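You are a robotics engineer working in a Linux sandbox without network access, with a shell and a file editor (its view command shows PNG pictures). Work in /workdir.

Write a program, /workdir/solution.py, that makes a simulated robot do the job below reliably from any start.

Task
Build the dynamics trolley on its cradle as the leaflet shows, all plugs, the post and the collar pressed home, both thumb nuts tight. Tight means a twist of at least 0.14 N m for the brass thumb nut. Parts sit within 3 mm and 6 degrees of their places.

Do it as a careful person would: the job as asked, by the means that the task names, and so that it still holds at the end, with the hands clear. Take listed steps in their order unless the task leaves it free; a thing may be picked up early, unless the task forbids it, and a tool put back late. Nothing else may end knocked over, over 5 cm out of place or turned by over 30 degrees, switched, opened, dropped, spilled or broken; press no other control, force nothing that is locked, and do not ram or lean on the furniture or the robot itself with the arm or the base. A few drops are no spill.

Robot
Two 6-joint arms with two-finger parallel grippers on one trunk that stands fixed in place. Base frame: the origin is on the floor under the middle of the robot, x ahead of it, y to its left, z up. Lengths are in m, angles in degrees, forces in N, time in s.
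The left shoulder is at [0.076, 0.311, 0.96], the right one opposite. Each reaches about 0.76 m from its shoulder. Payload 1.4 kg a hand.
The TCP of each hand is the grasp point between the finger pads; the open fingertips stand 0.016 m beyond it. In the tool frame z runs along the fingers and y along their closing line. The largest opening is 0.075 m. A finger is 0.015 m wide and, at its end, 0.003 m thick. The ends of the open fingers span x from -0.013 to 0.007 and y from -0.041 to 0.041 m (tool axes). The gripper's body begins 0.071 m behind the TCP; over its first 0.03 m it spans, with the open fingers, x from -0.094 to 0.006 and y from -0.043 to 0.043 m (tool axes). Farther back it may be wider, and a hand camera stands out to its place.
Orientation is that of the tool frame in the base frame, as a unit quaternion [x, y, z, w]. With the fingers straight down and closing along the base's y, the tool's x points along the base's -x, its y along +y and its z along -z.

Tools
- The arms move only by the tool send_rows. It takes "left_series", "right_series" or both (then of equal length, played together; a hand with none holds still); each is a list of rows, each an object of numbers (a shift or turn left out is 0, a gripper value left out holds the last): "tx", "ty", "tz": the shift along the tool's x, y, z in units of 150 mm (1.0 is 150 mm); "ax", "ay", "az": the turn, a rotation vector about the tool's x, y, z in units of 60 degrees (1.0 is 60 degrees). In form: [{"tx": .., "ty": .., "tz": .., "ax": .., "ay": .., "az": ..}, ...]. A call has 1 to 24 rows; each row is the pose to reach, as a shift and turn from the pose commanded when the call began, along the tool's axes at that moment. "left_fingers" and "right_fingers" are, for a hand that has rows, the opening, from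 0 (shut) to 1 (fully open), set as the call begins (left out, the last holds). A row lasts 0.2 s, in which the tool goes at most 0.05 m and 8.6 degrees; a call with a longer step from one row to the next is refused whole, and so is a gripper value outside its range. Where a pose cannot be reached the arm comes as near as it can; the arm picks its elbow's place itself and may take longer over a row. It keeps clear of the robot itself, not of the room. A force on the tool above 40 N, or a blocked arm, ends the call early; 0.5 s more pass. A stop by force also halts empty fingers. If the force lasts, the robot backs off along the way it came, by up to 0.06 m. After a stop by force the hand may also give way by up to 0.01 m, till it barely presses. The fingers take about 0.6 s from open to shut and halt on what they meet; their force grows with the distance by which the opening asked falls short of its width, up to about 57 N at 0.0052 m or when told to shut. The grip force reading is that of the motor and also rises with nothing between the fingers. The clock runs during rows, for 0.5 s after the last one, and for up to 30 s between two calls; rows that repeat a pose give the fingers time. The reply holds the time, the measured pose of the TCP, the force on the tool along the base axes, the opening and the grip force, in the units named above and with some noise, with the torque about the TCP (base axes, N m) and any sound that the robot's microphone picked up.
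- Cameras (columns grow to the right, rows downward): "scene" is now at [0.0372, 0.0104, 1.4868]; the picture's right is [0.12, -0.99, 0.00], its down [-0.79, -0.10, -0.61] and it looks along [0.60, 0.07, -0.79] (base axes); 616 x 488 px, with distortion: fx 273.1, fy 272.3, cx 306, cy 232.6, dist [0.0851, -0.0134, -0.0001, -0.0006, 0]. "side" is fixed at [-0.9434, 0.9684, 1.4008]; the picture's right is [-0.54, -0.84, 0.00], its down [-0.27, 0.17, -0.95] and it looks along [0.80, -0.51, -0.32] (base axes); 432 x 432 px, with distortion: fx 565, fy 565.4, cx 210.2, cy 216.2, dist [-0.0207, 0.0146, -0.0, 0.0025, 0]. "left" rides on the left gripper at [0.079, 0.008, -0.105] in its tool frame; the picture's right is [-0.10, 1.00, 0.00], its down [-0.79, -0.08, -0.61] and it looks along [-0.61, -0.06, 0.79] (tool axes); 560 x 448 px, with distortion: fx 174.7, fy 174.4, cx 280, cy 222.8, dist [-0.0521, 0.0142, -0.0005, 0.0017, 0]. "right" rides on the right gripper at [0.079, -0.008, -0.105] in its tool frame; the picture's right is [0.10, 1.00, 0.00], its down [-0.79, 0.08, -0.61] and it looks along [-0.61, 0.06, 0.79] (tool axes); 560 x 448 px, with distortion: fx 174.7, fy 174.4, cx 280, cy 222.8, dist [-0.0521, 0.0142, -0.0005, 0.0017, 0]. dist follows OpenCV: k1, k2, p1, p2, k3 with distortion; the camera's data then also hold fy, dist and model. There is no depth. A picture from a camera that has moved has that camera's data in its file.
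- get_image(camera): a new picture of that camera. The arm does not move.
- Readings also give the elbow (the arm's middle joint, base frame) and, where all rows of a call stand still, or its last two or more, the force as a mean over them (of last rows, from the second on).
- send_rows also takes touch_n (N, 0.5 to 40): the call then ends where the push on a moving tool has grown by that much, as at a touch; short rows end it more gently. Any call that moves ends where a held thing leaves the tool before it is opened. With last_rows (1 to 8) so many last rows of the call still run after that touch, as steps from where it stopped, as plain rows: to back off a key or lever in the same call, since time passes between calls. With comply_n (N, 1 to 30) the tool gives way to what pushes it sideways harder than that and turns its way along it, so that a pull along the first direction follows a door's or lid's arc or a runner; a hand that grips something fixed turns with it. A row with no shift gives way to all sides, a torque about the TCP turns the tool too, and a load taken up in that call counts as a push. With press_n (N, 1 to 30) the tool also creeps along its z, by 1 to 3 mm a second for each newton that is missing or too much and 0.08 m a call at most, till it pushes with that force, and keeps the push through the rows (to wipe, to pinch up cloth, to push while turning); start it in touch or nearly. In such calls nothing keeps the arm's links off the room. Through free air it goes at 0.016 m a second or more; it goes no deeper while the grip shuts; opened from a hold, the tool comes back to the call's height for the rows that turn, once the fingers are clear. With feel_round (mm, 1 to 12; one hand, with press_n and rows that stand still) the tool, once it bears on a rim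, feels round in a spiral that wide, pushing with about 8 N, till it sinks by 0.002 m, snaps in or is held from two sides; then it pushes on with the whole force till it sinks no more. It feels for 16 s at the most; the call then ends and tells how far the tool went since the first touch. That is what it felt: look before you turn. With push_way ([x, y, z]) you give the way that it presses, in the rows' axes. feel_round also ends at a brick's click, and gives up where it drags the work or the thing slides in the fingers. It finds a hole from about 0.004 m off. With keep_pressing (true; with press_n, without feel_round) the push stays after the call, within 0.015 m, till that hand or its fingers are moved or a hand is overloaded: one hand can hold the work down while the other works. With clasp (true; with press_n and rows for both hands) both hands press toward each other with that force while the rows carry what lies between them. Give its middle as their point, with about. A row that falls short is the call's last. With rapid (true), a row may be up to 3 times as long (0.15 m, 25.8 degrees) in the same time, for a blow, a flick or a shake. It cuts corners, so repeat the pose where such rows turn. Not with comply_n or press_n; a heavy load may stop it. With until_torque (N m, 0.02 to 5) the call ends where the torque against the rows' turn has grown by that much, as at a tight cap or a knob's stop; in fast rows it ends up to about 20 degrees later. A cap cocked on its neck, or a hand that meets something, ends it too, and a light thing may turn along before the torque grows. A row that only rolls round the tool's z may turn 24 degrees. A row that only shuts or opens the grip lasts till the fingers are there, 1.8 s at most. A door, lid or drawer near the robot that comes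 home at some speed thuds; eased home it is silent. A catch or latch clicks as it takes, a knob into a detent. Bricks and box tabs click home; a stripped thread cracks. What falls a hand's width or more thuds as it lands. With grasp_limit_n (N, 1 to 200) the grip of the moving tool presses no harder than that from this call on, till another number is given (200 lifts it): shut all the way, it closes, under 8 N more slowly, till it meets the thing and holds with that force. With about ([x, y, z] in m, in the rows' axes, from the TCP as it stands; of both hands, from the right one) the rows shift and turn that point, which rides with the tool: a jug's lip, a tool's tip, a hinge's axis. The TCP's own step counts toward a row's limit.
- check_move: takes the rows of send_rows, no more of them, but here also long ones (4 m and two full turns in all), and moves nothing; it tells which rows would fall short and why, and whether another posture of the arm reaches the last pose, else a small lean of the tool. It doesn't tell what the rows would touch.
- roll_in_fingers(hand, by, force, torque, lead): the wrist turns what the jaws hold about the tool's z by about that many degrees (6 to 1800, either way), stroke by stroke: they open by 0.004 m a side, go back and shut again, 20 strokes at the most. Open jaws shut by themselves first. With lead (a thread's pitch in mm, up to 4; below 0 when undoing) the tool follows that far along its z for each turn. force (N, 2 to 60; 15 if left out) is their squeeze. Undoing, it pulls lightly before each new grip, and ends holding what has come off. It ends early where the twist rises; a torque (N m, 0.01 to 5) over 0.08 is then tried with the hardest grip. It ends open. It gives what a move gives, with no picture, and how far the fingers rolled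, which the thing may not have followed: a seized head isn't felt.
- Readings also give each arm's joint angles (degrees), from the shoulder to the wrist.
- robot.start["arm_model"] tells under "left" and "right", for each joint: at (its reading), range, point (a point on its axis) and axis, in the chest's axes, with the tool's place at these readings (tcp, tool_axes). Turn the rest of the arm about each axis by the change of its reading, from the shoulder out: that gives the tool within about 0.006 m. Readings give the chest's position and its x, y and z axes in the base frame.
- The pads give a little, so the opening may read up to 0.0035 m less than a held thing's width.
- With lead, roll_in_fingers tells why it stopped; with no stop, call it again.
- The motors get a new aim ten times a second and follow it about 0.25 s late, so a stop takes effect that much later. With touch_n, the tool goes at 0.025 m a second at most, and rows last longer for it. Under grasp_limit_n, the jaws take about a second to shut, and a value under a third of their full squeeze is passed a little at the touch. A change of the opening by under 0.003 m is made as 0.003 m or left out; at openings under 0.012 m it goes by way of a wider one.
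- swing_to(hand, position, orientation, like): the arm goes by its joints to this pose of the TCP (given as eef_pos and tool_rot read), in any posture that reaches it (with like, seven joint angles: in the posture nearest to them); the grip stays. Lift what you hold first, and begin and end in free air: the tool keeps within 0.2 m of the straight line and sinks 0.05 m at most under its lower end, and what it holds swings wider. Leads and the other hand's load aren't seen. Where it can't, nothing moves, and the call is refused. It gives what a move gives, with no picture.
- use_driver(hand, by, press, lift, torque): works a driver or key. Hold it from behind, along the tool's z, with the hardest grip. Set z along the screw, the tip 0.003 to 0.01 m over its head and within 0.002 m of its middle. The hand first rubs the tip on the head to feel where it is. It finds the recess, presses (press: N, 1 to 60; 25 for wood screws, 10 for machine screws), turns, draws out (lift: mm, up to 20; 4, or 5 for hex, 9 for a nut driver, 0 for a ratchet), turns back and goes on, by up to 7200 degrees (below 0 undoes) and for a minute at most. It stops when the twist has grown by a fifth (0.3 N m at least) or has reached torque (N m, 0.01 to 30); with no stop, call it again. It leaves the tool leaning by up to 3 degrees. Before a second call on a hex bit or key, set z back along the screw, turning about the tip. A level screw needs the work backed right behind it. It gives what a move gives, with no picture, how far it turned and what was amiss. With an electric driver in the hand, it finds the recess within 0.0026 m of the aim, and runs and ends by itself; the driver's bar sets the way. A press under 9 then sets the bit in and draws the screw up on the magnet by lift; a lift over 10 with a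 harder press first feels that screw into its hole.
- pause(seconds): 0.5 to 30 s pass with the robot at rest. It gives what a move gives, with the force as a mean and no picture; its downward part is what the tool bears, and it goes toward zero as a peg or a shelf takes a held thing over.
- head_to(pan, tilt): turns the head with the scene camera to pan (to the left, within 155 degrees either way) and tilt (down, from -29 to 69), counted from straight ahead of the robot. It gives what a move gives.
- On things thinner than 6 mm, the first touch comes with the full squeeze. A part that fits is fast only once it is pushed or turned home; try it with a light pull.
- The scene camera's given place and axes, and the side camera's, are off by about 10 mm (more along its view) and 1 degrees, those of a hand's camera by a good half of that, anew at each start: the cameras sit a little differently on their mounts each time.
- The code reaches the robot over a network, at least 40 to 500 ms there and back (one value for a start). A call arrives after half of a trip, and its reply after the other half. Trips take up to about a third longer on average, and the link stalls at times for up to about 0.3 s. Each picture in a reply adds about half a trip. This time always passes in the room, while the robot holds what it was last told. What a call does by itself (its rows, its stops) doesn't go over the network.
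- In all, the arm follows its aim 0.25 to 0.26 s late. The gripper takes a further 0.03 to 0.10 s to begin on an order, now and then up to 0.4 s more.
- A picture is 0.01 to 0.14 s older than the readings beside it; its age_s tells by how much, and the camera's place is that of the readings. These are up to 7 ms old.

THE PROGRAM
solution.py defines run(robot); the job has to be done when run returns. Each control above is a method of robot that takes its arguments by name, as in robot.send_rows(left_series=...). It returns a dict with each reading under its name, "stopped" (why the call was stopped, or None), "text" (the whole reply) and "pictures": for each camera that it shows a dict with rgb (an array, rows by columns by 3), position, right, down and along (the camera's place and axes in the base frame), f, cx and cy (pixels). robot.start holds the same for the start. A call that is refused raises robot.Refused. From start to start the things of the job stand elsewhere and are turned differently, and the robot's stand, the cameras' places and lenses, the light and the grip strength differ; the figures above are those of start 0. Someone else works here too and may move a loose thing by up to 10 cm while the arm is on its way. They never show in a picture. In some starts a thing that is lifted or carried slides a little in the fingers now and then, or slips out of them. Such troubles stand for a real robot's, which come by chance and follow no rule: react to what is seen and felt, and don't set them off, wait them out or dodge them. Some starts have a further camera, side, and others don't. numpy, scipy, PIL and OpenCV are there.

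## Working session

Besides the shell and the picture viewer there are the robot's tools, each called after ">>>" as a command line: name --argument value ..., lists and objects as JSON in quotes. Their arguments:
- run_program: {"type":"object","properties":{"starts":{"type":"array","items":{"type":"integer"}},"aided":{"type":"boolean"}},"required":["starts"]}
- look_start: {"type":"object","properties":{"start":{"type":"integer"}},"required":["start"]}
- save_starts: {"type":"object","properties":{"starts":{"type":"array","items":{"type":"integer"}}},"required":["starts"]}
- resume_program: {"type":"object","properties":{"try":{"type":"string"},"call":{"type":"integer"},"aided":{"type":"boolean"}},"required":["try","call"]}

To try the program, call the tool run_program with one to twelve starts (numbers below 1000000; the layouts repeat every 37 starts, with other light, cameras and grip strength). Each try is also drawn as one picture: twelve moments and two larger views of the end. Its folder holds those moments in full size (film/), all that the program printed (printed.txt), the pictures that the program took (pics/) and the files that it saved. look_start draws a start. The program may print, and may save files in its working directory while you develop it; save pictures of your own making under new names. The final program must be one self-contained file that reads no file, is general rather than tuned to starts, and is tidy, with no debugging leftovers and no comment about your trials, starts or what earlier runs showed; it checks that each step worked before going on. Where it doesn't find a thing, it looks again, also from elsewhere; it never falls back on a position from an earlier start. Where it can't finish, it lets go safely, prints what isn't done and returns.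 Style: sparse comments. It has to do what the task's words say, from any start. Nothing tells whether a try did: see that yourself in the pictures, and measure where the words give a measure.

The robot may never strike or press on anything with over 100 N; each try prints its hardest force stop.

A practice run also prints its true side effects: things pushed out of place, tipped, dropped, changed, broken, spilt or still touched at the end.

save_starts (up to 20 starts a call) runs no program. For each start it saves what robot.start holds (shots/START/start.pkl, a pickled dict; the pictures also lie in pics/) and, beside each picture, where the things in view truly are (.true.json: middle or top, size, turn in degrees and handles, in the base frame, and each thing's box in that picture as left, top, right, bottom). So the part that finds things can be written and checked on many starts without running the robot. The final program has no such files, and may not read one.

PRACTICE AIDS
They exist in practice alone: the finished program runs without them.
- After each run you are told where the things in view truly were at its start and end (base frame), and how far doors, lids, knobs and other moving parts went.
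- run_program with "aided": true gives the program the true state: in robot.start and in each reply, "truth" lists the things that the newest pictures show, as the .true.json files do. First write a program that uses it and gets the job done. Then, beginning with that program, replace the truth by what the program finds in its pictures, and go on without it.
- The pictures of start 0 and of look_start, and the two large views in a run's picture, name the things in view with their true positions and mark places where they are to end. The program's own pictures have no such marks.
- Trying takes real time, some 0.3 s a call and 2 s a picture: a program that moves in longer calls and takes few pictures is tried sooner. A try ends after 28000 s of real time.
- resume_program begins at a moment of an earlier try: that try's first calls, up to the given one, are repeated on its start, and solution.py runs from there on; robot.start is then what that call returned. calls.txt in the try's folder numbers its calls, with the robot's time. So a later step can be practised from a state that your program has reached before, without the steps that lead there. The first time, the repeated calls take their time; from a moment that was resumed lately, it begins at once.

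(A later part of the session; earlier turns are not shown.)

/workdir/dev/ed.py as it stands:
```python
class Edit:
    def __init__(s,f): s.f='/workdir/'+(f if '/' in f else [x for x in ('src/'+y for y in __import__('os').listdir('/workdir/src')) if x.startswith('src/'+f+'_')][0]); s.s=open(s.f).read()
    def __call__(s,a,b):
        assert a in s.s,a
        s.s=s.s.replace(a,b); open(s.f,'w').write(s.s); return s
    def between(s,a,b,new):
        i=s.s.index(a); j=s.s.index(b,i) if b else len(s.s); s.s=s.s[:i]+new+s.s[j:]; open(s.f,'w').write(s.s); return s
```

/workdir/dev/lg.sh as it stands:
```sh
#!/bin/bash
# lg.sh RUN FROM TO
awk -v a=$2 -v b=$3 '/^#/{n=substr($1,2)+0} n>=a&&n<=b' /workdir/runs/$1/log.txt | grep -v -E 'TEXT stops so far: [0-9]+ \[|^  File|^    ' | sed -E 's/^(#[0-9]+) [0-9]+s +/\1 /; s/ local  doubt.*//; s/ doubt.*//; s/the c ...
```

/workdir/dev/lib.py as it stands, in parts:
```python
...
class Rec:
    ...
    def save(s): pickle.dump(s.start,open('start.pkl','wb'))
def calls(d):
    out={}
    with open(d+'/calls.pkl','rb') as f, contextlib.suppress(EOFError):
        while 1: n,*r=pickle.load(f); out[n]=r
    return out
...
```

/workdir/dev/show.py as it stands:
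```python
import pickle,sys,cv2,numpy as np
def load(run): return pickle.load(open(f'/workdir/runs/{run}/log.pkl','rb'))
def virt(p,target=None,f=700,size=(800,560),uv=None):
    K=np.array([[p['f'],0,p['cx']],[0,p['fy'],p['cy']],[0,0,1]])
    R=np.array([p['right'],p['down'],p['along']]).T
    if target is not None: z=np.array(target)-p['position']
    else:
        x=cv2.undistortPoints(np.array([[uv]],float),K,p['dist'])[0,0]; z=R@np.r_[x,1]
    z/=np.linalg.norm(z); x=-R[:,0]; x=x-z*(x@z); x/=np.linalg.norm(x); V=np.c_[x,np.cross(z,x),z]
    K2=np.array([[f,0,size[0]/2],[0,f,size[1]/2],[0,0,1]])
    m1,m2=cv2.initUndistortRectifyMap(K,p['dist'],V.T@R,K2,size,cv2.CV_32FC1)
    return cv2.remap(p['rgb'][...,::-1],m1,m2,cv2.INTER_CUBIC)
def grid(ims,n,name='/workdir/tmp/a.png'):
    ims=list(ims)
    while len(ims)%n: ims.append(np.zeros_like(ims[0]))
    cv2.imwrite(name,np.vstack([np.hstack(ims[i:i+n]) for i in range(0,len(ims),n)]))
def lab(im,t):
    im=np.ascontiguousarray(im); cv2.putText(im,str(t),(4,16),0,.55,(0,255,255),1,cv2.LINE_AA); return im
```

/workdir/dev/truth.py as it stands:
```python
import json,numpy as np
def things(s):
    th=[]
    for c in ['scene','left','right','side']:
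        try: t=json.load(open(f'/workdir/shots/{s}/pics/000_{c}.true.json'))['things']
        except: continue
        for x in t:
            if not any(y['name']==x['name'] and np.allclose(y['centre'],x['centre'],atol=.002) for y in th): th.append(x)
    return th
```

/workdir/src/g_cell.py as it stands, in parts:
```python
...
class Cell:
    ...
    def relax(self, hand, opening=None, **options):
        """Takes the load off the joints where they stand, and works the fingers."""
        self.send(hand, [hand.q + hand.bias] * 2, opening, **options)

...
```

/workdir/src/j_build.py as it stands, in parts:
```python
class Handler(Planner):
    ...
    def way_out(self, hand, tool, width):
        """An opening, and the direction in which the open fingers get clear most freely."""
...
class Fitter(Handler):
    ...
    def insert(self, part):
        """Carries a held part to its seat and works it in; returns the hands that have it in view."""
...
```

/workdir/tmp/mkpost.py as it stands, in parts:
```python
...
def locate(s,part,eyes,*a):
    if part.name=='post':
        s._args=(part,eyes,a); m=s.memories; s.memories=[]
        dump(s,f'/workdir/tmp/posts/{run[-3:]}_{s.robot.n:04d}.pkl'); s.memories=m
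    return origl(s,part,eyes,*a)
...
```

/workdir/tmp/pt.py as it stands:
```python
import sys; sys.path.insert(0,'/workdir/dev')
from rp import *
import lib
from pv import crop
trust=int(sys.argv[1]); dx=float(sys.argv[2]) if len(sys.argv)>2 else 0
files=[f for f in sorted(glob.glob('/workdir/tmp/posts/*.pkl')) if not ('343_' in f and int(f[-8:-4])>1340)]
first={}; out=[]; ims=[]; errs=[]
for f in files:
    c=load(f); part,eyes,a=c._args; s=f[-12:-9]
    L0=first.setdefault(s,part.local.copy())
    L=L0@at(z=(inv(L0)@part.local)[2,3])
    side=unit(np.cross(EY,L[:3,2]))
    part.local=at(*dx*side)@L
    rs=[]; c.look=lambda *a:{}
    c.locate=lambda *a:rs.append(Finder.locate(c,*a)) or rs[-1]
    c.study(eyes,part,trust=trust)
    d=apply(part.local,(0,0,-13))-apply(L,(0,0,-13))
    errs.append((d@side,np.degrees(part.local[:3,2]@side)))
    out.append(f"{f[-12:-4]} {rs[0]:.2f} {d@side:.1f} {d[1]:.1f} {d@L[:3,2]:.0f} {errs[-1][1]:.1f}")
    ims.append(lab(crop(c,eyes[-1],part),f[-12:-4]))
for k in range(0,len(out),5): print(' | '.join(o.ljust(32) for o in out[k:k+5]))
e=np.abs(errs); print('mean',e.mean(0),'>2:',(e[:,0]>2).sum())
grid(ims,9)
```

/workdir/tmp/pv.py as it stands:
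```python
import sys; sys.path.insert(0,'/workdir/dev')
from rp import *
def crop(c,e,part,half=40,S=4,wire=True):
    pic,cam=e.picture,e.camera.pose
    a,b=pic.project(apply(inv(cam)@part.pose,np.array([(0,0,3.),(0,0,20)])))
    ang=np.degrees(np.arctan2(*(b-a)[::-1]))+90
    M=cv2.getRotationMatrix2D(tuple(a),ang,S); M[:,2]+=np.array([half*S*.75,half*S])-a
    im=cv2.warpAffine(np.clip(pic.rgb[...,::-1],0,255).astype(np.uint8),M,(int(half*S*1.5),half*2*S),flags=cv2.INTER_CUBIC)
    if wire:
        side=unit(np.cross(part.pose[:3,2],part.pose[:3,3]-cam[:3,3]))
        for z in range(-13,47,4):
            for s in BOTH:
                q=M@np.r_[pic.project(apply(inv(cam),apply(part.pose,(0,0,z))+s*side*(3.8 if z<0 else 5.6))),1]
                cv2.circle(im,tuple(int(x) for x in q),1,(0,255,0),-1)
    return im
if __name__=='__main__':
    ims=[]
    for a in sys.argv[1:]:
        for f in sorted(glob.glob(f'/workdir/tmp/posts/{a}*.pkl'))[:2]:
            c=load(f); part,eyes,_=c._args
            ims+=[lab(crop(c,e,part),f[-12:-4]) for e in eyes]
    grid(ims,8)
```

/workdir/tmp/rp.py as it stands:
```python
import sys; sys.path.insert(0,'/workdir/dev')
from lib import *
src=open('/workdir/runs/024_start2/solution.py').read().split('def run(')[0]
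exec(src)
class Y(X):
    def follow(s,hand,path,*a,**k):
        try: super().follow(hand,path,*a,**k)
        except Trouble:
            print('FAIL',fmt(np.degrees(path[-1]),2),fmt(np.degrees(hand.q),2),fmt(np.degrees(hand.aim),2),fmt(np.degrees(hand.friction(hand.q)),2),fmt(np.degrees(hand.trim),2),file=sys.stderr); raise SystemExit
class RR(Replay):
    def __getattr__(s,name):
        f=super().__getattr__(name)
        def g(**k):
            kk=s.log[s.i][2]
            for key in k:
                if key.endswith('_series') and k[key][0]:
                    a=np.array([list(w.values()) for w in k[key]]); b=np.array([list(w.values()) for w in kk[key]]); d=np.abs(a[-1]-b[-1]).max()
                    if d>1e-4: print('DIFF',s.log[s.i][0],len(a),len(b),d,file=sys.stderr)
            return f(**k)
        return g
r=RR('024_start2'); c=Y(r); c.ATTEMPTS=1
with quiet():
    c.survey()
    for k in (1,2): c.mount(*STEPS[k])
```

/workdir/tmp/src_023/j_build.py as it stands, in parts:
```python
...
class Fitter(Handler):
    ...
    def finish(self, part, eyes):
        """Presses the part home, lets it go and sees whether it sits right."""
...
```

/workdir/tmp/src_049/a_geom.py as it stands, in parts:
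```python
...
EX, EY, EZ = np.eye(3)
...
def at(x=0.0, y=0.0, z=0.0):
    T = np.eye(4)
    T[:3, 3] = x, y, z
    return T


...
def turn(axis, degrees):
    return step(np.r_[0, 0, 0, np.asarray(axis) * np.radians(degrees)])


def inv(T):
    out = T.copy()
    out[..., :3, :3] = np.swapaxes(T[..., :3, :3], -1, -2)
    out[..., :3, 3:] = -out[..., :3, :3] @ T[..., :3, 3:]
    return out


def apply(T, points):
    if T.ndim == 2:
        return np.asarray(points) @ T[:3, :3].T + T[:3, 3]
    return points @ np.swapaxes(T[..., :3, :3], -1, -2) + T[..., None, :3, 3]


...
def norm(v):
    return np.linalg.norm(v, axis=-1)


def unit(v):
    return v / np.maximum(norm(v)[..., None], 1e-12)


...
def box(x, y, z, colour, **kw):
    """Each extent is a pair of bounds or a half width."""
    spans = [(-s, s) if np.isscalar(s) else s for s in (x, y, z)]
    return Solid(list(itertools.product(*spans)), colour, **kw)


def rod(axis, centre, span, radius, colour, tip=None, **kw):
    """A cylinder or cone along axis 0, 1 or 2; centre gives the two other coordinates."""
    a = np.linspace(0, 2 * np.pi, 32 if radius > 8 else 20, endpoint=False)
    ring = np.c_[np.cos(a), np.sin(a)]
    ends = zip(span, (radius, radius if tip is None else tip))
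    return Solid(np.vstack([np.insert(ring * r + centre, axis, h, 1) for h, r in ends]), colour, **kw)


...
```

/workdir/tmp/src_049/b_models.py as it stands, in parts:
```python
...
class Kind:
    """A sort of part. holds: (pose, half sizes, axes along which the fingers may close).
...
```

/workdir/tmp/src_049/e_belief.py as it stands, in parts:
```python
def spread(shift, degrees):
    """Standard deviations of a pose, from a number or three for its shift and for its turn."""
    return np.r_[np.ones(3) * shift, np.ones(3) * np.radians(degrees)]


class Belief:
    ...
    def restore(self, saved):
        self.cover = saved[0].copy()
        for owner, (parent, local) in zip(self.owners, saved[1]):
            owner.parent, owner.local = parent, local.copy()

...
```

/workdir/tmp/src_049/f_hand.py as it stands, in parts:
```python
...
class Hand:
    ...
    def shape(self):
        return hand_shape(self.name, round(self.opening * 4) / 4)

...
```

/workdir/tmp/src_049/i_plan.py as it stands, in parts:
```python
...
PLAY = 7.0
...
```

```bash
cd /workdir && cat > tmp/e2.py <<'EOF'
import sys; sys.path.insert(0,'/workdir/dev')
from ed import Edit
Edit('j')("""        if part.kind.shows > 0:
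            guesses += [(at(z=10) @ turn(EY, a) @ at(z=-10) @ part.local, spread((4, 0.1, 4), (0.2, 10, 0.2))) for a in (-20, 20, -45, 45)]
        if self.locate(part, eyes, guesses, hand.pose, trust) < 0.15""","""        frame = hand.pose
        if part.name != 'post':
            guesses += [(at(z=10) @ turn(EY, a) @ at(z=-10) @ part.local, spread((4, 0.1, 4), (0.2, 10, 0.2))) for a in (-20, 20, -45, 45)]
        elif part.tries % 3 != 2:
            # The post slides along its length, and its gleam is easily taken for its edge.
            frame = frame @ turn(EY, np.degrees(np.arctan2(*part.local[:3:2, 2])))
            guesses[1:] = [(part.local, spread((0.4, 0.1, 6), turns[1]))]
        if self.locate(part, eyes, guesses, frame, trust) < 0.15""")
EOF
python3 tmp/e2.py; sed -i 's/^    L0=first/    part.tries=int(os.environ.get("TRIES",0))\n    L0=first/' tmp/pt.py
export OMP_NUM_THREADS=1; (python3 tmp/pt.py 1 > tmp/o1.txt &  python3 tmp/pt.py 0 > tmp/o2.txt; wait); cat tmp/o1.txt tmp/o2.txt
```

```text
333_1022 0.27 4.5 0.2 -1 -2.6    | 333_1030 0.19 -0.4 -0.0 0 -0.8   | 334_1038 0.53 -0.0 0.1 -0 0.4    | 334_1046 0.41 -0.2 -0.2 0 0.8    | 335_1123 0.51 -0.7 0.7 1 -0.5   
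335_1131 0.54 -0.7 0.4 -0 -0.3   | 336_1137 0.30 -0.8 -1.1 1 -1.5   | 336_1145 0.23 -0.6 0.1 0 -1.1    | 336_1245 0.31 -1.1 0.1 -1 -0.6   | 336_1351 0.21 -1.4 0.1 1 0.0    
337_1080 0.31 -0.7 0.2 -1 3.1    | 337_1088 0.34 -0.0 -0.8 1 1.0    | 339_1302 0.36 0.4 0.7 1 -0.5     | 339_1310 0.15 -0.1 0.1 -0 0.1    | 339_1414 0.23 -0.6 0.5 0 0.5    
339_1517 0.18 -0.3 0.6 -0 0.3    | 340_1173 0.44 0.7 0.5 -0 -0.5    | 340_1181 0.49 0.3 0.4 0 -0.2     | 341_1065 0.33 0.1 -0.5 0 0.2     | 341_1073 0.41 0.1 0.8 -1 -0.4   
342_2265 0.59 -0.1 0.3 1 -0.8    | 342_2273 0.48 0.3 0.0 -0 -0.5    | 343_1239 0.40 1.4 0.2 2 -1.6     | 343_1247 0.30 0.8 0.7 -1 -0.9    | 343_1336 0.36 0.7 0.9 1 -0.1    
344_1178 0.56 -0.5 0.3 1 0.6     | 344_1186 0.49 -0.4 0.2 0 1.0    
mean [0.67 0.78] >2: 1
333_1022 0.27 4.5 0.2 -1 -2.6    | 333_1030 0.19 -0.4 -0.0 0 -0.8   | 334_1038 0.53 -0.1 0.1 -0 0.6    | 334_1046 0.43 -0.3 -0.0 0 0.5    | 335_1123 0.51 -0.8 0.7 1 -0.5   
335_1131 0.55 -0.7 0.4 -0 -0.4   | 336_1137 0.30 -0.8 -1.1 1 -1.5   | 336_1145 0.25 -0.5 0.2 0 -1.4    | 336_1245 0.31 -1.1 0.1 -1 -0.6   | 336_1351 0.22 -1.3 0.2 1 -0.2   
337_1080 0.31 -0.7 0.2 -1 3.1    | 337_1088 0.36 -0.2 -0.4 -2 1.2   | 339_1302 0.36 0.4 0.7 1 -0.5     | 339_1310 0.15 -0.1 0.1 -0 0.1    | 339_1414 0.23 -0.6 0.5 0 0.5    
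339_1517 0.18 -0.3 0.6 -0 0.3    | 340_1173 0.44 0.7 0.5 -0 -0.5    | 340_1181 0.49 0.3 0.4 0 -0.1     | 341_1065 0.33 0.1 -0.5 0 0.2     | 341_1073 0.42 -0.0 1.0 -1 0.2   
342_2265 0.59 -0.2 0.3 1 -0.7    | 342_2273 0.48 0.2 0.1 -0 -0.5    | 343_1239 0.40 1.4 0.2 2 -1.6     | 343_1247 0.30 0.8 0.7 -1 -0.9    | 343_1336 0.36 0.6 0.6 1 0.2     
344_1178 0.56 -0.5 0.3 1 0.6     | 344_1186 0.50 -0.4 0.3 1 1.1    
mean [0.67 0.8 ] >2: 1
```

```bash
cd /workdir && cat > tmp/e2.py <<'EOF'
import sys; sys.path.insert(0,'/workdir/dev')
from ed import Edit
Edit('c')("""        mirrors = shiny > 0
""","""        mirrors = (shiny > 0) & ((shade == 0) | (outer.mean(1) > 70))
        shade[mirrors] = 0
""")("k = np.flatnonzero(np.where(shape.finish[shape.owner, 1] > 0,","k = np.flatnonzero(np.where(shape.finish[shape.owner] @ (-1, 1) > 0,")
Edit('b')("""Kind([rod(2, (0, 0), span, radius, (128, 124, 122), shiny=True) for span, radius in (((0, 46), 5.6), ((-13, 0), 3.8))],""",
"""Kind([rod(2, (0, 0), (0, 46), 5.6, CHROME, shiny=True), rod(2, (0, 0), (-13, 0), 3.8, CHROME, shiny=True, shade=0.25)],""")("BOTH = (-1, 1)","CHROME = (128, 124, 122)\nBOTH = (-1, 1)")
EOF
export OMP_NUM_THREADS=1; (TRIES=2 python3 tmp/pt.py 0 4 > tmp/o1.txt & TRIES=2 python3 tmp/pt.py 0 -4 > tmp/o2.txt; wait); cat tmp/o1.txt tmp/o2.txt; python3 tmp/e2.py;  (TRIES=2 python3 tmp/pt.py 0 4 > tmp/o1.txt & TRIES=2 python3 tmp/pt.py 0 -4 > tmp/o2.txt; wait); cat tmp/o1.txt tmp/o2.txt; (TRIES=2 python3 tmp/pt.py 0 > tmp/o1.txt & sleep 2; python3 tmp/pt.py 1 > tmp/o2.txt; wait); cat tmp/o1.txt tmp/o2.txt
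```

```text
333_1022 0.27 4.5 0.2 -1 -2.5    | 333_1030 0.14 3.7 0.2 -1 0.4     | 334_1038 0.53 -0.1 0.1 -0 0.7    | 334_1046 0.43 -0.2 -0.1 0 0.6    | 335_1123 0.51 -0.8 0.5 1 -0.3   
335_1131 0.54 -0.7 0.4 -0 -0.5   | 336_1137 0.25 4.4 -0.3 1 -3.0    | 336_1145 0.10 4.0 0.0 -0 0.0     | 336_1245 0.26 2.6 -0.0 -2 2.6    | 336_1351 0.14 2.8 0.0 -7 1.4    
337_1080 0.33 -0.7 0.1 -1 3.2    | 337_1088 0.37 -0.2 -0.4 -2 1.2   | 339_1302 0.35 3.8 1.2 1 -0.6     | 339_1310 0.31 3.1 0.3 -2 0.4     | 339_1414 0.25 -0.8 0.4 1 -1.3   
339_1517 0.21 2.0 1.0 -1 1.3     | 340_1173 0.43 0.9 -0.2 -4 -0.5   | 340_1181 0.47 0.5 0.6 -5 -0.3    | 341_1065 0.27 5.0 0.2 -4 1.4     | 341_1073 0.41 -0.0 0.9 -1 0.2   
342_2265 0.59 -0.2 0.4 1 -0.8    | 342_2273 0.49 0.2 0.1 -0 -0.6    | 343_1239 0.34 5.2 -0.0 -2 2.8    | 343_1247 0.18 5.4 0.1 1 -0.1     | 343_1336 0.25 5.7 0.0 -1 -0.1   
344_1178 0.56 -0.5 0.3 1 0.6     | 344_1186 0.50 -0.5 0.2 0 1.2    
mean [2.17 1.05] >2: 13
333_1022 0.37 -1.0 -0.2 -1 -0.4  | 333_1030 0.16 -0.4 0.0 0 -1.1    | 334_1038 0.53 -0.0 0.1 -0 0.5    | 334_1046 0.43 -0.3 -0.1 0 0.5    | 335_1123 0.53 -0.8 0.5 1 -0.4   
335_1131 0.55 -0.7 0.4 -0 -0.4   | 336_1137 0.35 -0.9 -0.5 1 -1.5   | 336_1145 0.15 3.9 0.1 3 0.2      | 336_1245 0.32 -1.2 0.1 -1 -0.7   | 336_1351 0.22 -1.2 -0.1 1 -0.7  
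337_1080 0.26 0.2 0.0 -3 0.9     | 337_1088 0.37 -0.2 -0.4 -2 1.2   | 339_1302 0.35 0.5 0.8 1 -0.6     | 339_1310 0.33 3.2 0.3 -2 0.3     | 339_1414 0.25 -0.9 0.3 1 -3.3   
339_1517 0.09 -3.6 0.2 1 0.1     | 340_1173 0.43 0.8 0.5 -0 -0.6    | 340_1181 0.47 0.4 0.5 -4 -0.1    | 341_1065 0.34 0.1 -0.4 0 0.2     | 341_1073 0.43 -0.1 0.9 -1 0.2   
342_2265 0.59 -0.2 0.4 1 -0.8    | 342_2273 0.48 0.3 0.2 -0 -0.5    | 343_1239 0.38 1.3 0.4 -1 -1.5    | 343_1247 0.24 0.9 -0.2 0 -0.7    | 343_1336 0.35 0.8 0.8 1 -0.2    
344_1178 0.57 -0.5 0.3 1 0.6     | 344_1186 0.50 -0.4 0.3 1 1.1    
mean [0.91 0.71] >2: 3
333_1022 0.27 4.5 0.2 -1 -2.5    | 333_1030 0.13 4.0 0.0 -0 -0.0    | 334_1038 0.54 -0.0 0.0 -0 0.6    | 334_1046 0.46 -0.1 0.1 1 0.9     | 335_1123 0.51 -0.8 0.5 1 -0.3   
335_1131 0.41 1.8 0.7 2 2.4      | 336_1137 0.25 4.4 -0.3 1 -3.0    | 336_1145 0.41 -0.5 -0.3 2 -1.7   | 336_1245 0.18 2.7 -0.4 3 2.2     | 336_1351 0.41 -1.5 -0.2 2 0.2   
337_1080 0.34 -0.7 0.1 -1 3.2    | 337_1088 0.45 0.2 -1.1 0 0.5     | 339_1302 0.36 3.7 1.2 -2 -0.3    | 339_1310 0.33 2.3 0.2 -1 2.0     | 339_1414 0.38 0.0 0.1 1 1.0     
339_1517 0.28 0.8 0.3 0 -2.2     | 340_1173 0.44 0.9 -0.2 -4 -0.5   | 340_1181 0.39 0.2 0.1 -4 0.1     | 341_1065 0.27 5.0 0.2 -4 1.4     | 341_1073 0.42 0.4 -0.1 0 -0.7   
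342_2265 0.59 -0.2 0.4 1 -0.8    | 342_2273 0.53 0.2 0.0 2 -0.5     | 343_1239 0.31 5.3 0.2 -2 2.9     | 343_1247 0.34 1.3 -0.1 -2 -1.4   | 343_1336 0.27 5.5 -0.1 1 0.6    
344_1178 0.56 -0.5 0.3 1 0.6     | 344_1186 0.50 -0.4 0.2 0 1.0    
mean [1.77 1.24] >2: 9
333_1022 0.37 -1.0 -0.2 -1 -0.4  | 333_1030 0.28 -0.4 -0.1 1 -1.2   | 334_1038 0.53 0.4 0.1 -0 -0.4    | 334_1046 0.46 0.0 -0.1 1 0.4     | 335_1123 0.53 -0.8 0.5 1 -0.4   
335_1131 0.54 -0.6 0.5 2 -0.6    | 336_1137 0.35 -0.8 -0.6 1 -1.6   | 336_1145 0.43 -0.6 -0.4 2 -1.5   | 336_1245 0.39 -1.0 -0.9 1 -1.1   | 336_1351 0.41 -1.3 -0.2 -1 -0.3 
337_1080 0.28 0.1 0.2 -3 1.1     | 337_1088 0.47 0.2 -1.1 0 0.4     | 339_1302 0.37 0.4 0.8 1 -0.4     | 339_1310 0.31 2.1 0.2 -1 2.2     | 339_1414 0.36 -2.7 0.2 -0 0.3   
339_1517 0.32 -1.6 0.3 2 2.3     | 340_1173 0.44 0.7 0.4 -0 -0.5    | 340_1181 0.48 0.3 0.3 -0 0.0     | 341_1065 0.34 0.1 -0.4 0 0.2     | 341_1073 0.40 0.2 0.3 1 -0.5    
342_2265 0.59 -0.2 0.4 1 -0.8    | 342_2273 0.53 0.2 0.0 2 -0.5     | 343_1239 0.39 1.3 0.4 -1 -1.5    | 343_1247 0.33 1.4 -0.7 1 -1.5    | 343_1336 0.35 1.0 -0.3 3 -0.7   
344_1178 0.57 -0.5 0.3 1 0.6     | 344_1186 0.51 -0.4 0.3 1 1.1    
mean [0.76 0.82] >2: 2
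333_1022 0.26 4.4 0.1 -1 -2.3    | 333_1030 0.28 -0.4 -0.1 2 -1.1   | 334_1038 0.56 0.3 0.2 -0 -0.1    | 334_1046 0.46 0.0 0.0 1 0.3      | 335_1123 0.51 -0.7 0.6 1 -0.5   
335_1131 0.55 -0.6 0.5 2 -0.6    | 336_1137 0.30 -0.8 -1.1 1 -1.5   | 336_1145 0.42 -0.6 -0.4 2 -1.4   | 336_1245 0.36 -1.0 -0.8 1 -0.8   | 336_1351 0.41 -1.3 -0.4 -1 -0.2 
337_1080 0.32 -0.7 0.2 -1 3.1    | 337_1088 0.46 0.2 -1.0 0 0.5     | 339_1302 0.37 0.3 0.6 1 -0.5     | 339_1310 0.35 2.4 0.3 -1 1.6     | 339_1414 0.38 -0.1 0.1 1 1.1    
339_1517 0.27 -0.6 0.1 1 0.8     | 340_1173 0.44 0.7 0.5 -0 -0.5    | 340_1181 0.47 0.3 0.2 0 -0.3     | 341_1065 0.33 0.1 -0.5 0 0.2     | 341_1073 0.44 0.5 0.1 -0 -1.0   
342_2265 0.59 -0.2 0.4 1 -0.8    | 342_2273 0.53 0.2 0.0 2 -0.5     | 343_1239 0.35 5.3 -0.0 -2 2.7    | 343_1247 0.39 1.3 -0.2 -1 -1.6   | 343_1336 0.36 1.0 -1.3 4 -0.7   
344_1178 0.56 -0.5 0.3 1 0.6     | 344_1186 0.51 -0.4 0.3 1 1.1    
mean [0.93 0.97] >2: 3
333_1022 0.27 4.5 0.2 -1 -2.6    | 333_1030 0.26 -0.3 -0.3 0 -1.2   | 334_1038 0.53 -0.0 0.1 -0 0.5    | 334_1046 0.45 0.2 0.1 1 0.2      | 335_1123 0.51 -0.7 0.7 1 -0.5   
335_1131 0.39 -0.7 0.2 0 -0.2    | 336_1137 0.30 -0.8 -1.1 1 -1.5   | 336_1145 0.40 -0.5 -0.3 1 -1.3   | 336_1245 0.36 -1.0 -0.8 1 -0.8   | 336_1351 0.41 -1.3 -0.2 -1 -0.2 
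337_1080 0.32 -0.7 0.2 -1 3.1    | 337_1088 0.43 0.3 -1.0 0 0.2     | 339_1302 0.37 0.3 0.6 1 -0.5     | 339_1310 0.21 0.4 0.1 0 -0.6     | 339_1414 0.39 0.1 0.2 1 0.9     
339_1517 0.27 -0.7 0.0 1 1.0     | 340_1173 0.44 0.7 0.5 -0 -0.5    | 340_1181 0.46 0.3 0.3 0 -0.1     | 341_1065 0.33 0.1 -0.5 0 0.2     | 341_1073 0.44 0.5 0.1 -0 -1.0   
342_2265 0.59 -0.1 0.3 1 -0.8    | 342_2273 0.53 0.2 0.0 3 -0.6     | 343_1239 0.41 1.4 0.2 2 -1.6     | 343_1247 0.39 1.3 -0.2 -1 -1.6   | 343_1336 0.36 1.3 -0.7 3 -1.9   
344_1178 0.56 -0.5 0.3 1 0.6     | 344_1186 0.50 -0.4 0.2 0 1.0    
mean [0.72 0.93] >2: 1
```

View /workdir/tmp/a.png

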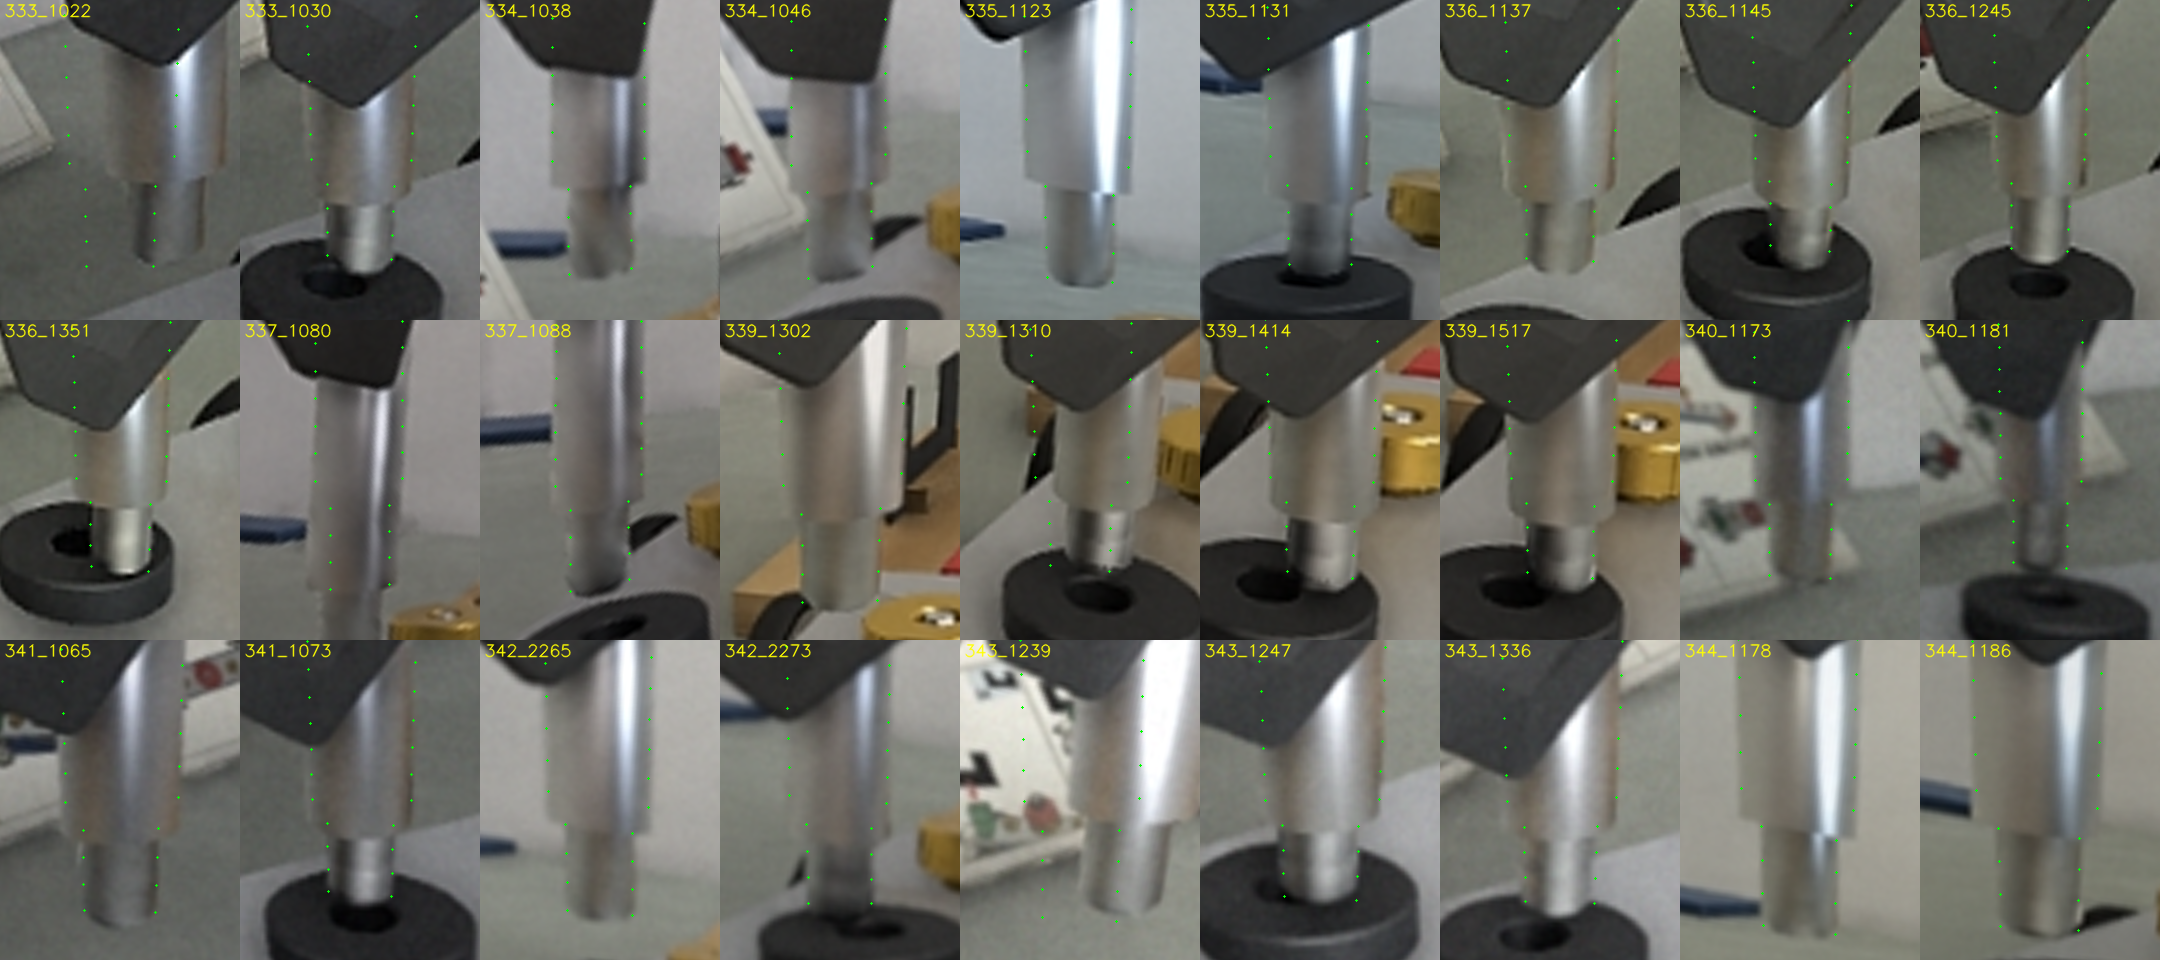

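```bash
cd /workdir && cat > tmp/e2.py <<'EOF'
import sys; sys.path.insert(0,'/workdir/dev')
from ed import Edit
e=Edit('j')
e("""        frame = hand.pose
        if part.name != 'post':
""","""        if part.kind.shows > 0:
""")
e.between("        elif part.tries % 3 != 2:","        if self.locate(part, eyes, guesses, frame","")
e("guesses, frame, trust) < 0.15","guesses, hand.pose, trust) < 0.15")
e("""        swings = (0.4, 0.5, 0.7) if""","""        if part.name == 'post' and part.tries % 3 != 2:
            return self.study_post(eyes, part, trust)
        swings = (0.4, 0.5, 0.7) if""")
e("""    @staticmethod
    def widest(""",'''    def study_post(self, eyes, post, trust):
        """The post slides along its length. A fit that takes it far aside has mistaken its gleam for its edge."""
        saved, before = self.belief.save(), post.local
        frame = post.parent.pose @ turn(EY, np.degrees(np.arctan2(before[0, 2], before[2, 2])))
        self.locate(post, eyes, [(before, spread(shift, (0.2, 0.5, 0.2))) for shift in (0.15, (0.4, 0.1, 6))], frame, trust)
        if trust and norm(apply(inv(before) @ post.local, -13 * EZ)[:2]) > 2.2:
            self.belief.restore(saved)

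    @staticmethod
    def widest(''')
e("def way_out(self, hand, tool, width):","def way_out(self, hand, tool, width, plays=(PLAY, PLAY + 4, PLAY + 10)):")
e("itertools.product((PLAY, PLAY + 4, PLAY + 10), unit(","itertools.product(plays, unit(")
e("""        opening, way = self.way_out(hand, hand.pose, max(hand.width, hand.opening - PLAY))
        self.relax(hand, opening)
""","""        width = max(hand.width, hand.opening - PLAY)
        opening, way = self.way_out(hand, hand.pose, width, (PLAY - 3, PLAY, PLAY + 4, PLAY + 10))
        self.relax(hand, opening)
        if hand.opening < opening - 0.6:
            self.relax(hand)
        # Fingers that have spread against something would take it along.
        if width + 4 < hand.opening < opening - 0.6:
            self.relax(hand, min(hand.opening - 2, opening - 3.2))
""")
EOF
python3 tmp/e2.py; cat > tmp/op.py <<'EOF'
import sys; sys.path.insert(0,'/workdir/dev')
from lib import *
out=[]
for d in sorted(glob.glob('/workdir/runs/049_*')):
    cs=calls(d)
    for n,(name,k,r) in cs.items():
        for h in ('left','right'):
            if k.get(h+'_fingers',0)>0 and len(k[h+'_series'])<=3 and n+1 in cs and h+'_opening' in cs[n+1][2]:
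                a=k[h+'_fingers']*75
                prev=[cs[m][2][h+'_opening']*1000 for m in range(n-6,n) if m in cs and h+'_opening' in cs[m][2]][-1]
                out.append((round(a-r[h+'_opening']*1000,1),round(a-cs[n+1][2][h+'_opening']*1000,1),round(a,1),round(prev,1),r[h+'_grasp_force'],d[-3:],n))
out.sort(); print(len(out)); print(*out[-25:],sep='\n'); print(np.percentile([o[0] for o in out],[1,10,50,90,95]))
EOF
python3 tmp/op.py; grep -h -B7 "fingers missed the clip" runs/049_*/log.txt | grep -v Fitting | cut -c1-140
```

```text
899
(0.5, 0.5, 37.0, 29.6, 0.0, '338', 162)
(0.5, 0.5, 38.0, 19.5, 0.0, '333', 675)
(0.5, 0.5, 38.0, 19.5, 0.0, '339', 797)
(0.5, 0.5, 38.0, 19.6, 0.0, '337', 903)
(0.5, 0.5, 46.6, 39.1, 0.1, '334', 312)
(0.5, 0.5, 46.6, 39.3, 0.0, '344', 302)
(0.5, 0.5, 48.4, 30.9, 0.0, '336', 565)
(0.5, 0.5, 65.0, 45.5, 0.1, '341', 1314)
(0.5, 0.5, 65.0, 45.6, 0.0, '339', 1624)
(0.5, 0.5, 65.0, 45.6, 0.1, '333', 1163)
(0.5, 0.5, 71.0, 59.7, 0.1, '333', 160)
(0.6, 0.6, 34.2, 16.8, 0.0, '338', 226)
(1.0, 1.0, 13.0, 12.0, 0.0, '337', 1133)
(1.0, 1.0, 13.0, 12.0, 0.1, '337', 1076)
(1.0, 1.0, 13.0, 12.0, 0.1, '337', 1175)
(1.0, 1.0, 13.0, 12.0, 0.1, '337', 1216)
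(1.0, 1.0, 13.0, 12.0, 0.1, '337', 1268)
(1.0, 1.0, 13.0, 38.4, 0.1, '337', 884)
(1.1, -0.1, 46.6, 38.9, 0.0, '342', 333)
(1.3, 1.3, 13.0, 11.7, 0.0, '335', 1119)
(1.3, 1.3, 13.0, 11.7, 0.1, '336', 1480)
(1.3, 1.3, 13.0, 11.7, 0.1, '336', 1522)
(1.3, 1.3, 13.0, 11.7, 0.1, '336', 1606)
(1.3, 1.3, 13.0, 38.4, 0.1, '335', 877)
(2.2, 0.3, 28.4, 17.0, 0.2, '335', 562)
[-0.6 -0.5  0.1  0.5  0.5]
#1401 2345s   look r board 0.75 clip 0.68
#1403 2348s   look r board 0.75 clip 0.67
#1408 2355s   closed 29.2/29.6 [0.3 -1.1 0.6][0.1 -0.1 0.2]
#1409 2355s   look r board 0.72 clip 0.53
#1415 2369s   locate rl 0.66 moved [-0.4 -1.2 -0.2][-1.3 1.1 1.0] T? 
#1419 2373s   locate rl 0.70 moved [-0.0 -0.3 0.0][0.0 0.1 -0.2] T? 
#1427 2384s   closed 29.1/19.2 [0.6 0.8 1.4][0.3 -0.3 -0.3]
#1427 2384s TROUBLE Trouble the left fingers missed the clip shut1936<close_on1964<close_on2962<hand_over2108<bring2700<fit2776<act2925
#1431 2390s    TEXT stopped in row 7 (left hand): the held thing left the tool; the commanded pose is now the measured one [0.1 0.4 0.3]
#1431 2390s FOLLOW [27.3 8.0 107.9 12.3 53.2 -73.9] [0.8 1.1 -0.3 -0.4 0.9 0.4]
#1431 2390s PLAN clip 10.1 [('r', 30, 71), ('l', 19, 59)] 0s
#1437 2396s   locate rl 0.69 moved [0.1 0.0 -0.0][-0.2 0.1 -0.4] T? 
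#1441 2400s   locate rl 0.71 moved [-0.0 0.2 0.0][0.0 0.1 -0.1] T? 
#1451 2412s   closed 28.6/19.2 [2.8 1.5 -1.2][0.4 0.3 0.3]
#1451 2412s TROUBLE Trouble the left fingers missed the clip shut1936<close_on1964<close_on2962<hand_over2108<bring2700<fit2776<act2925
--
#1443 2467s   look r board 0.74 clip 0.76
#1445 2470s   look r board 0.79 clip 0.74
#1447 2473s   closed 29.1/29.6 [-1.0 -0.5 -0.0][0.1 -0.3 0.0]
#1448 2473s   look r board 0.65 clip 0.50
#1453 2486s   locate rl 0.70 moved [0.1 -0.2 0.1][0.6 -0.4 -0.2] T? 
#1456 2490s   locate rl 0.69 moved [-0.1 -0.6 -0.0][-0.7 0.1 -0.4] T? 
#1468 2505s   closed 28.6/19.2 [1.9 1.4 -0.7][-0.1 -0.2 -0.2]
#1468 2505s TROUBLE Trouble the left fingers missed the clip shut1936<close_on1964<close_on2962<hand_over2108<bring2700<fit2776<act2925
```

```bash
cd /workdir && cat > tmp/e2.py <<'EOF'
import sys; sys.path.insert(0,'/workdir/dev')
from ed import Edit
Edit('b')("spared=[box(9.6, 13.8, (15, 18), None)]),","spared=[box(9.6, 13.8, (15, 18), None), box(14.8, 9, (10, 18), None)]),")
Edit('j')("opening - 0.6","opening - 0.7")
EOF
python3 tmp/e2.py; cat tmp/all.py; grep -h "PLAN clip" runs/049_*/log.txt runs/048_*/log.txt; bash dev/lg.sh 049_start335 545 570 | grep -v -E 'sunk|ready|settle'; cat dev/post.py; cat dev/build.py
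```

```text
import sys; sys.path.insert(0,'/workdir/dev')
from mock import *
for s in map(int,sys.argv[2:]):
    c=mock(world(s,int(sys.argv[1]),Builder)); out=[]; t=time.time(); pl=c.plan
    def plan(part,*a):
        r=pl(part,*a); c.d=desc(c,part,part.carrier.pose@part.place,r[1]); return r
    c.plan=plan
    for b in c.boards: b.place=inv(c.cradle.pose)@b.pose
    for k in range(17):
        c.seen=''; p=assign(c,k); name=p.name; p.turned=0
        try:
            c.current=p; p.kind.thin and c.lean(p); e=c.bring(p,0)
            if p.kind.pressed: p.local=at(z=3)@p.place; c.poke(p,0)
            seat_it(p); [c.travel(x,x.home) for x in e[1:]]; out.append(f'{name[:4]}:{c.d} {c.seen}')
            if name=='nut':
                h,g=c.strokes(p,p.carrier.pose@c.nut_place(p,np.inf)); out[-1]+=f' {h.name[0]}{len(g)}@{np.degrees(np.arccos(-g[0,2,2])):.0f}'
                c.approach(p,Grip(h,g[0],25)); c.slide(h,p.pose@g[0]); c.follow(h,c.arc(h,p,g,15)); c.let_go(h); p.local=c.nut_place(p,np.inf)
        except Trouble as e:
            out.append(f'{name[:4]}:{c.d} !!{e}@'+'<'.join(f.name+str(f.lineno) for f in traceback.extract_tb(e.__traceback__)[2:4]))
            seat_it(p)
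            for h in c.hands: h.held=None; h.q=h.home
    c.put_back(0); c.park()
    print(s,c.cradle.pose[:2,3].round(-1).astype(int),' | '.join(out),round(time.time()-t),flush=True)
#1227 2206s PLAN clip 4.7 [('l', 30, 49)] 2s
#1324 2177s PLAN clip 1.3 [('r', 30, 20)] 2s
#1399 2338s PLAN clip 11.2 [('r', 30, 50), ('l', 19, 60)] 3s
#1431 2390s PLAN clip 10.1 [('r', 30, 71), ('l', 19, 59)] 0s
#1466 2445s PLAN clip 2.3 [('l', 30, 29)] 0s
#1630 2828s PLAN clip 5.8 [('l', 30, 50)] 3s
#1258 2351s PLAN clip 1.5 [('r', 30, 20)] 2s
#1722 2926s PLAN clip 8.7 [('r', 30, 60)] 3s
#1742 2964s PLAN clip 5.2 [('r', 30, 62)] 0s
#1373 2092s PLAN clip 3.6 [('r', 28, 40)] 2s
#1322 2093s PLAN clip 5.2 [('r', 28, 50)] 3s
#2506 3596s PLAN clip 5.6 [('r', 30, 50)] 3s
#1441 2459s PLAN clip 11.1 [('r', 30, 50), ('l', 19, 60)] 3s
#1472 2511s PLAN clip 10.0 [('r', 30, 53), ('l', 19, 61)] 0s
#550 swept 18 [-1.8 0.3 8.8]1 T? F[4 2 1]
#552 gauge 5.5 [-3.3 0.1 3.5]1 T? F[1 2 8]
#552 ENTER buffer True [-3.3 0.1 3.5]1 T? F[1 2 8] lean 30
#555 press [0 0 -11] [-6.0 -0.3 -0.2]1 T? F[0 -0 15] [0 -0 15]
#556 press [0 0 -15] [-7.3 -0.1 -4.3]1 T? F[-4 -3 20] [-4 -3 20]
#557 press [-1 3 -15] [-10.7 2.9 -6.5]1 T? F[-0 -4 21] [-0 -4 21]
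#558 press [1 -3 -15] [-7.5 -4.5 -6.6]1 T? F[-0 3 23] [-0 3 23]
#561 locate r 0.56 moved [-0.1 -0.3 0][-0.3 -0.2 0.1] T? 
#561 HOME buffer False [-1.6 0.2 2.0]1 T? F[2 1 0]
#564 look r cradle 0.56
#564 locate r 0.60 moved [0.8 0.2 -0.2][0 0.8 -0.5] T? 
#564 REVIEW buffer 0.60 [-1.4 -0.6 1.9]1 T?
#564 POKE buffer
#566 look r cradle 0.42 buffer 0.66
class Dropper(Builder):
    """Practice only: troubles with the post."""
    def event(s,*names):
        if not hasattr(s,'events'):
            s._rng=np.random.default_rng(int(s.robot.start['left_eef_pos'][0]*1e4)+int(s.robot.start['right_eef_pos'][1]*-1e4))
            s.events=list(s._rng.choice(['drop','lay'],s._rng.integers(2)))+['slide']; s.say('EVENTS',s.events)
        if s.current.name=='post' and s.events and s.events[0] in names: return s.events.pop(0)
    def fall(s,part,way):
        hand=part.parent
        s.slide(hand,at(*way)@hand.pose,6,free=False)
        s.say('DROP',part.name,fmt(way,0),fmt(part.middle,0))
        with contextlib.suppress(Trouble): s.relax(hand,max(hand.width+16,20))
        s.slide(hand,at(z=25)@hand.pose,8,free=False)
        s.relax(hand,0); s.relax(hand); hand.emptied=True
        raise Trouble('dropped on purpose')
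    def grasp(s,part,grip):
        if part.name=='post': s.say('GRASP',fmt(part.middle),fmt(part.pose[:3,2],2),s.true(part))
        super().grasp(part,grip)
        e=s.event('drop','far','lay'); rng=s._rng
        if e=='lay': part.slid=True; s.say('LAY'); raise Trouble('laid down on purpose')
        if e:
            way=np.r_[rng.normal(0,1,2)*(4 if e=='drop' else 15)+(0 if e=='drop' else np.array([15,10])),0]
            way[2]=-rng.uniform(0,15) if norm(way)<8 else 0
            s.fall(part,way)
    def line_up(s,part,*a):
        super().line_up(part,*a); e=s.event('seat')
        if e=='seat': s.fall(part,np.r_[s._rng.normal(0,3,2),8])
    def insert(s,part):
        if s.event('slide'): d=s._rng.uniform(-7,22); part.local=part.local@at(z=d); s.say('SLIDE',round(d,1))
        return super().insert(part)
    def sound(s,post):
        a=post.local; super().sound(post)
        if post.name=='post': s.say('SOUNDED',fmt((inv(a)@post.local)[:3,3]))
    def call(s,*a,**k):
        if s.robot.n>450: raise RuntimeError('enough')
        return super().call(*a,**k)
    def build(s):
        s.todo=[STEPS[7],STEPS[10]]; super().build()
Builder=Dropper; Dropper.__qualname__='Dropper'
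"""python3 dev/build.py [dbg]: joins src/*.py into solution.py; dbg adds the recorder and the log"""
import glob,sys,re
parts=[open(f).read().strip('\n') for f in sorted(glob.glob('/workdir/src/*.py'))]
text='\n\n\n'.join(parts)+'\n'
if len(sys.argv)>1:
    lib=open('/workdir/dev/lib.py').read(); show=open('/workdir/dev/show.py').read()
    def cut(s,a,b): return s[s.index(a):s.index(b)]
    lab=re.search(r'def lab\(.*?(?=\ndef |\Z)',show,re.S).group(0)
    text+='\n\nimport sys,os,pickle,time,traceback\n'+lab+'\n'+cut(lib,'def overlay','def calls')+cut(lib,'def dump','def load')+cut(lib,'def fmt','def sheet')+'''
_run=run; Builder=talkative(Builder)
def run(robot):
    with open('log.txt','w') as f, contextlib.redirect_stdout(f):
        try: _run(Rec(robot))
        except Exception: traceback.print_exc(file=sys.stdout)
    print(''.join(l for l in open('log.txt') if not l.startswith('#'))[-1200:])
'''
    if sys.argv[1]!='dbg': text+=open(f'/workdir/dev/{sys.argv[1]}.py').read()
open('/workdir/solution.py','w').write(text)
```

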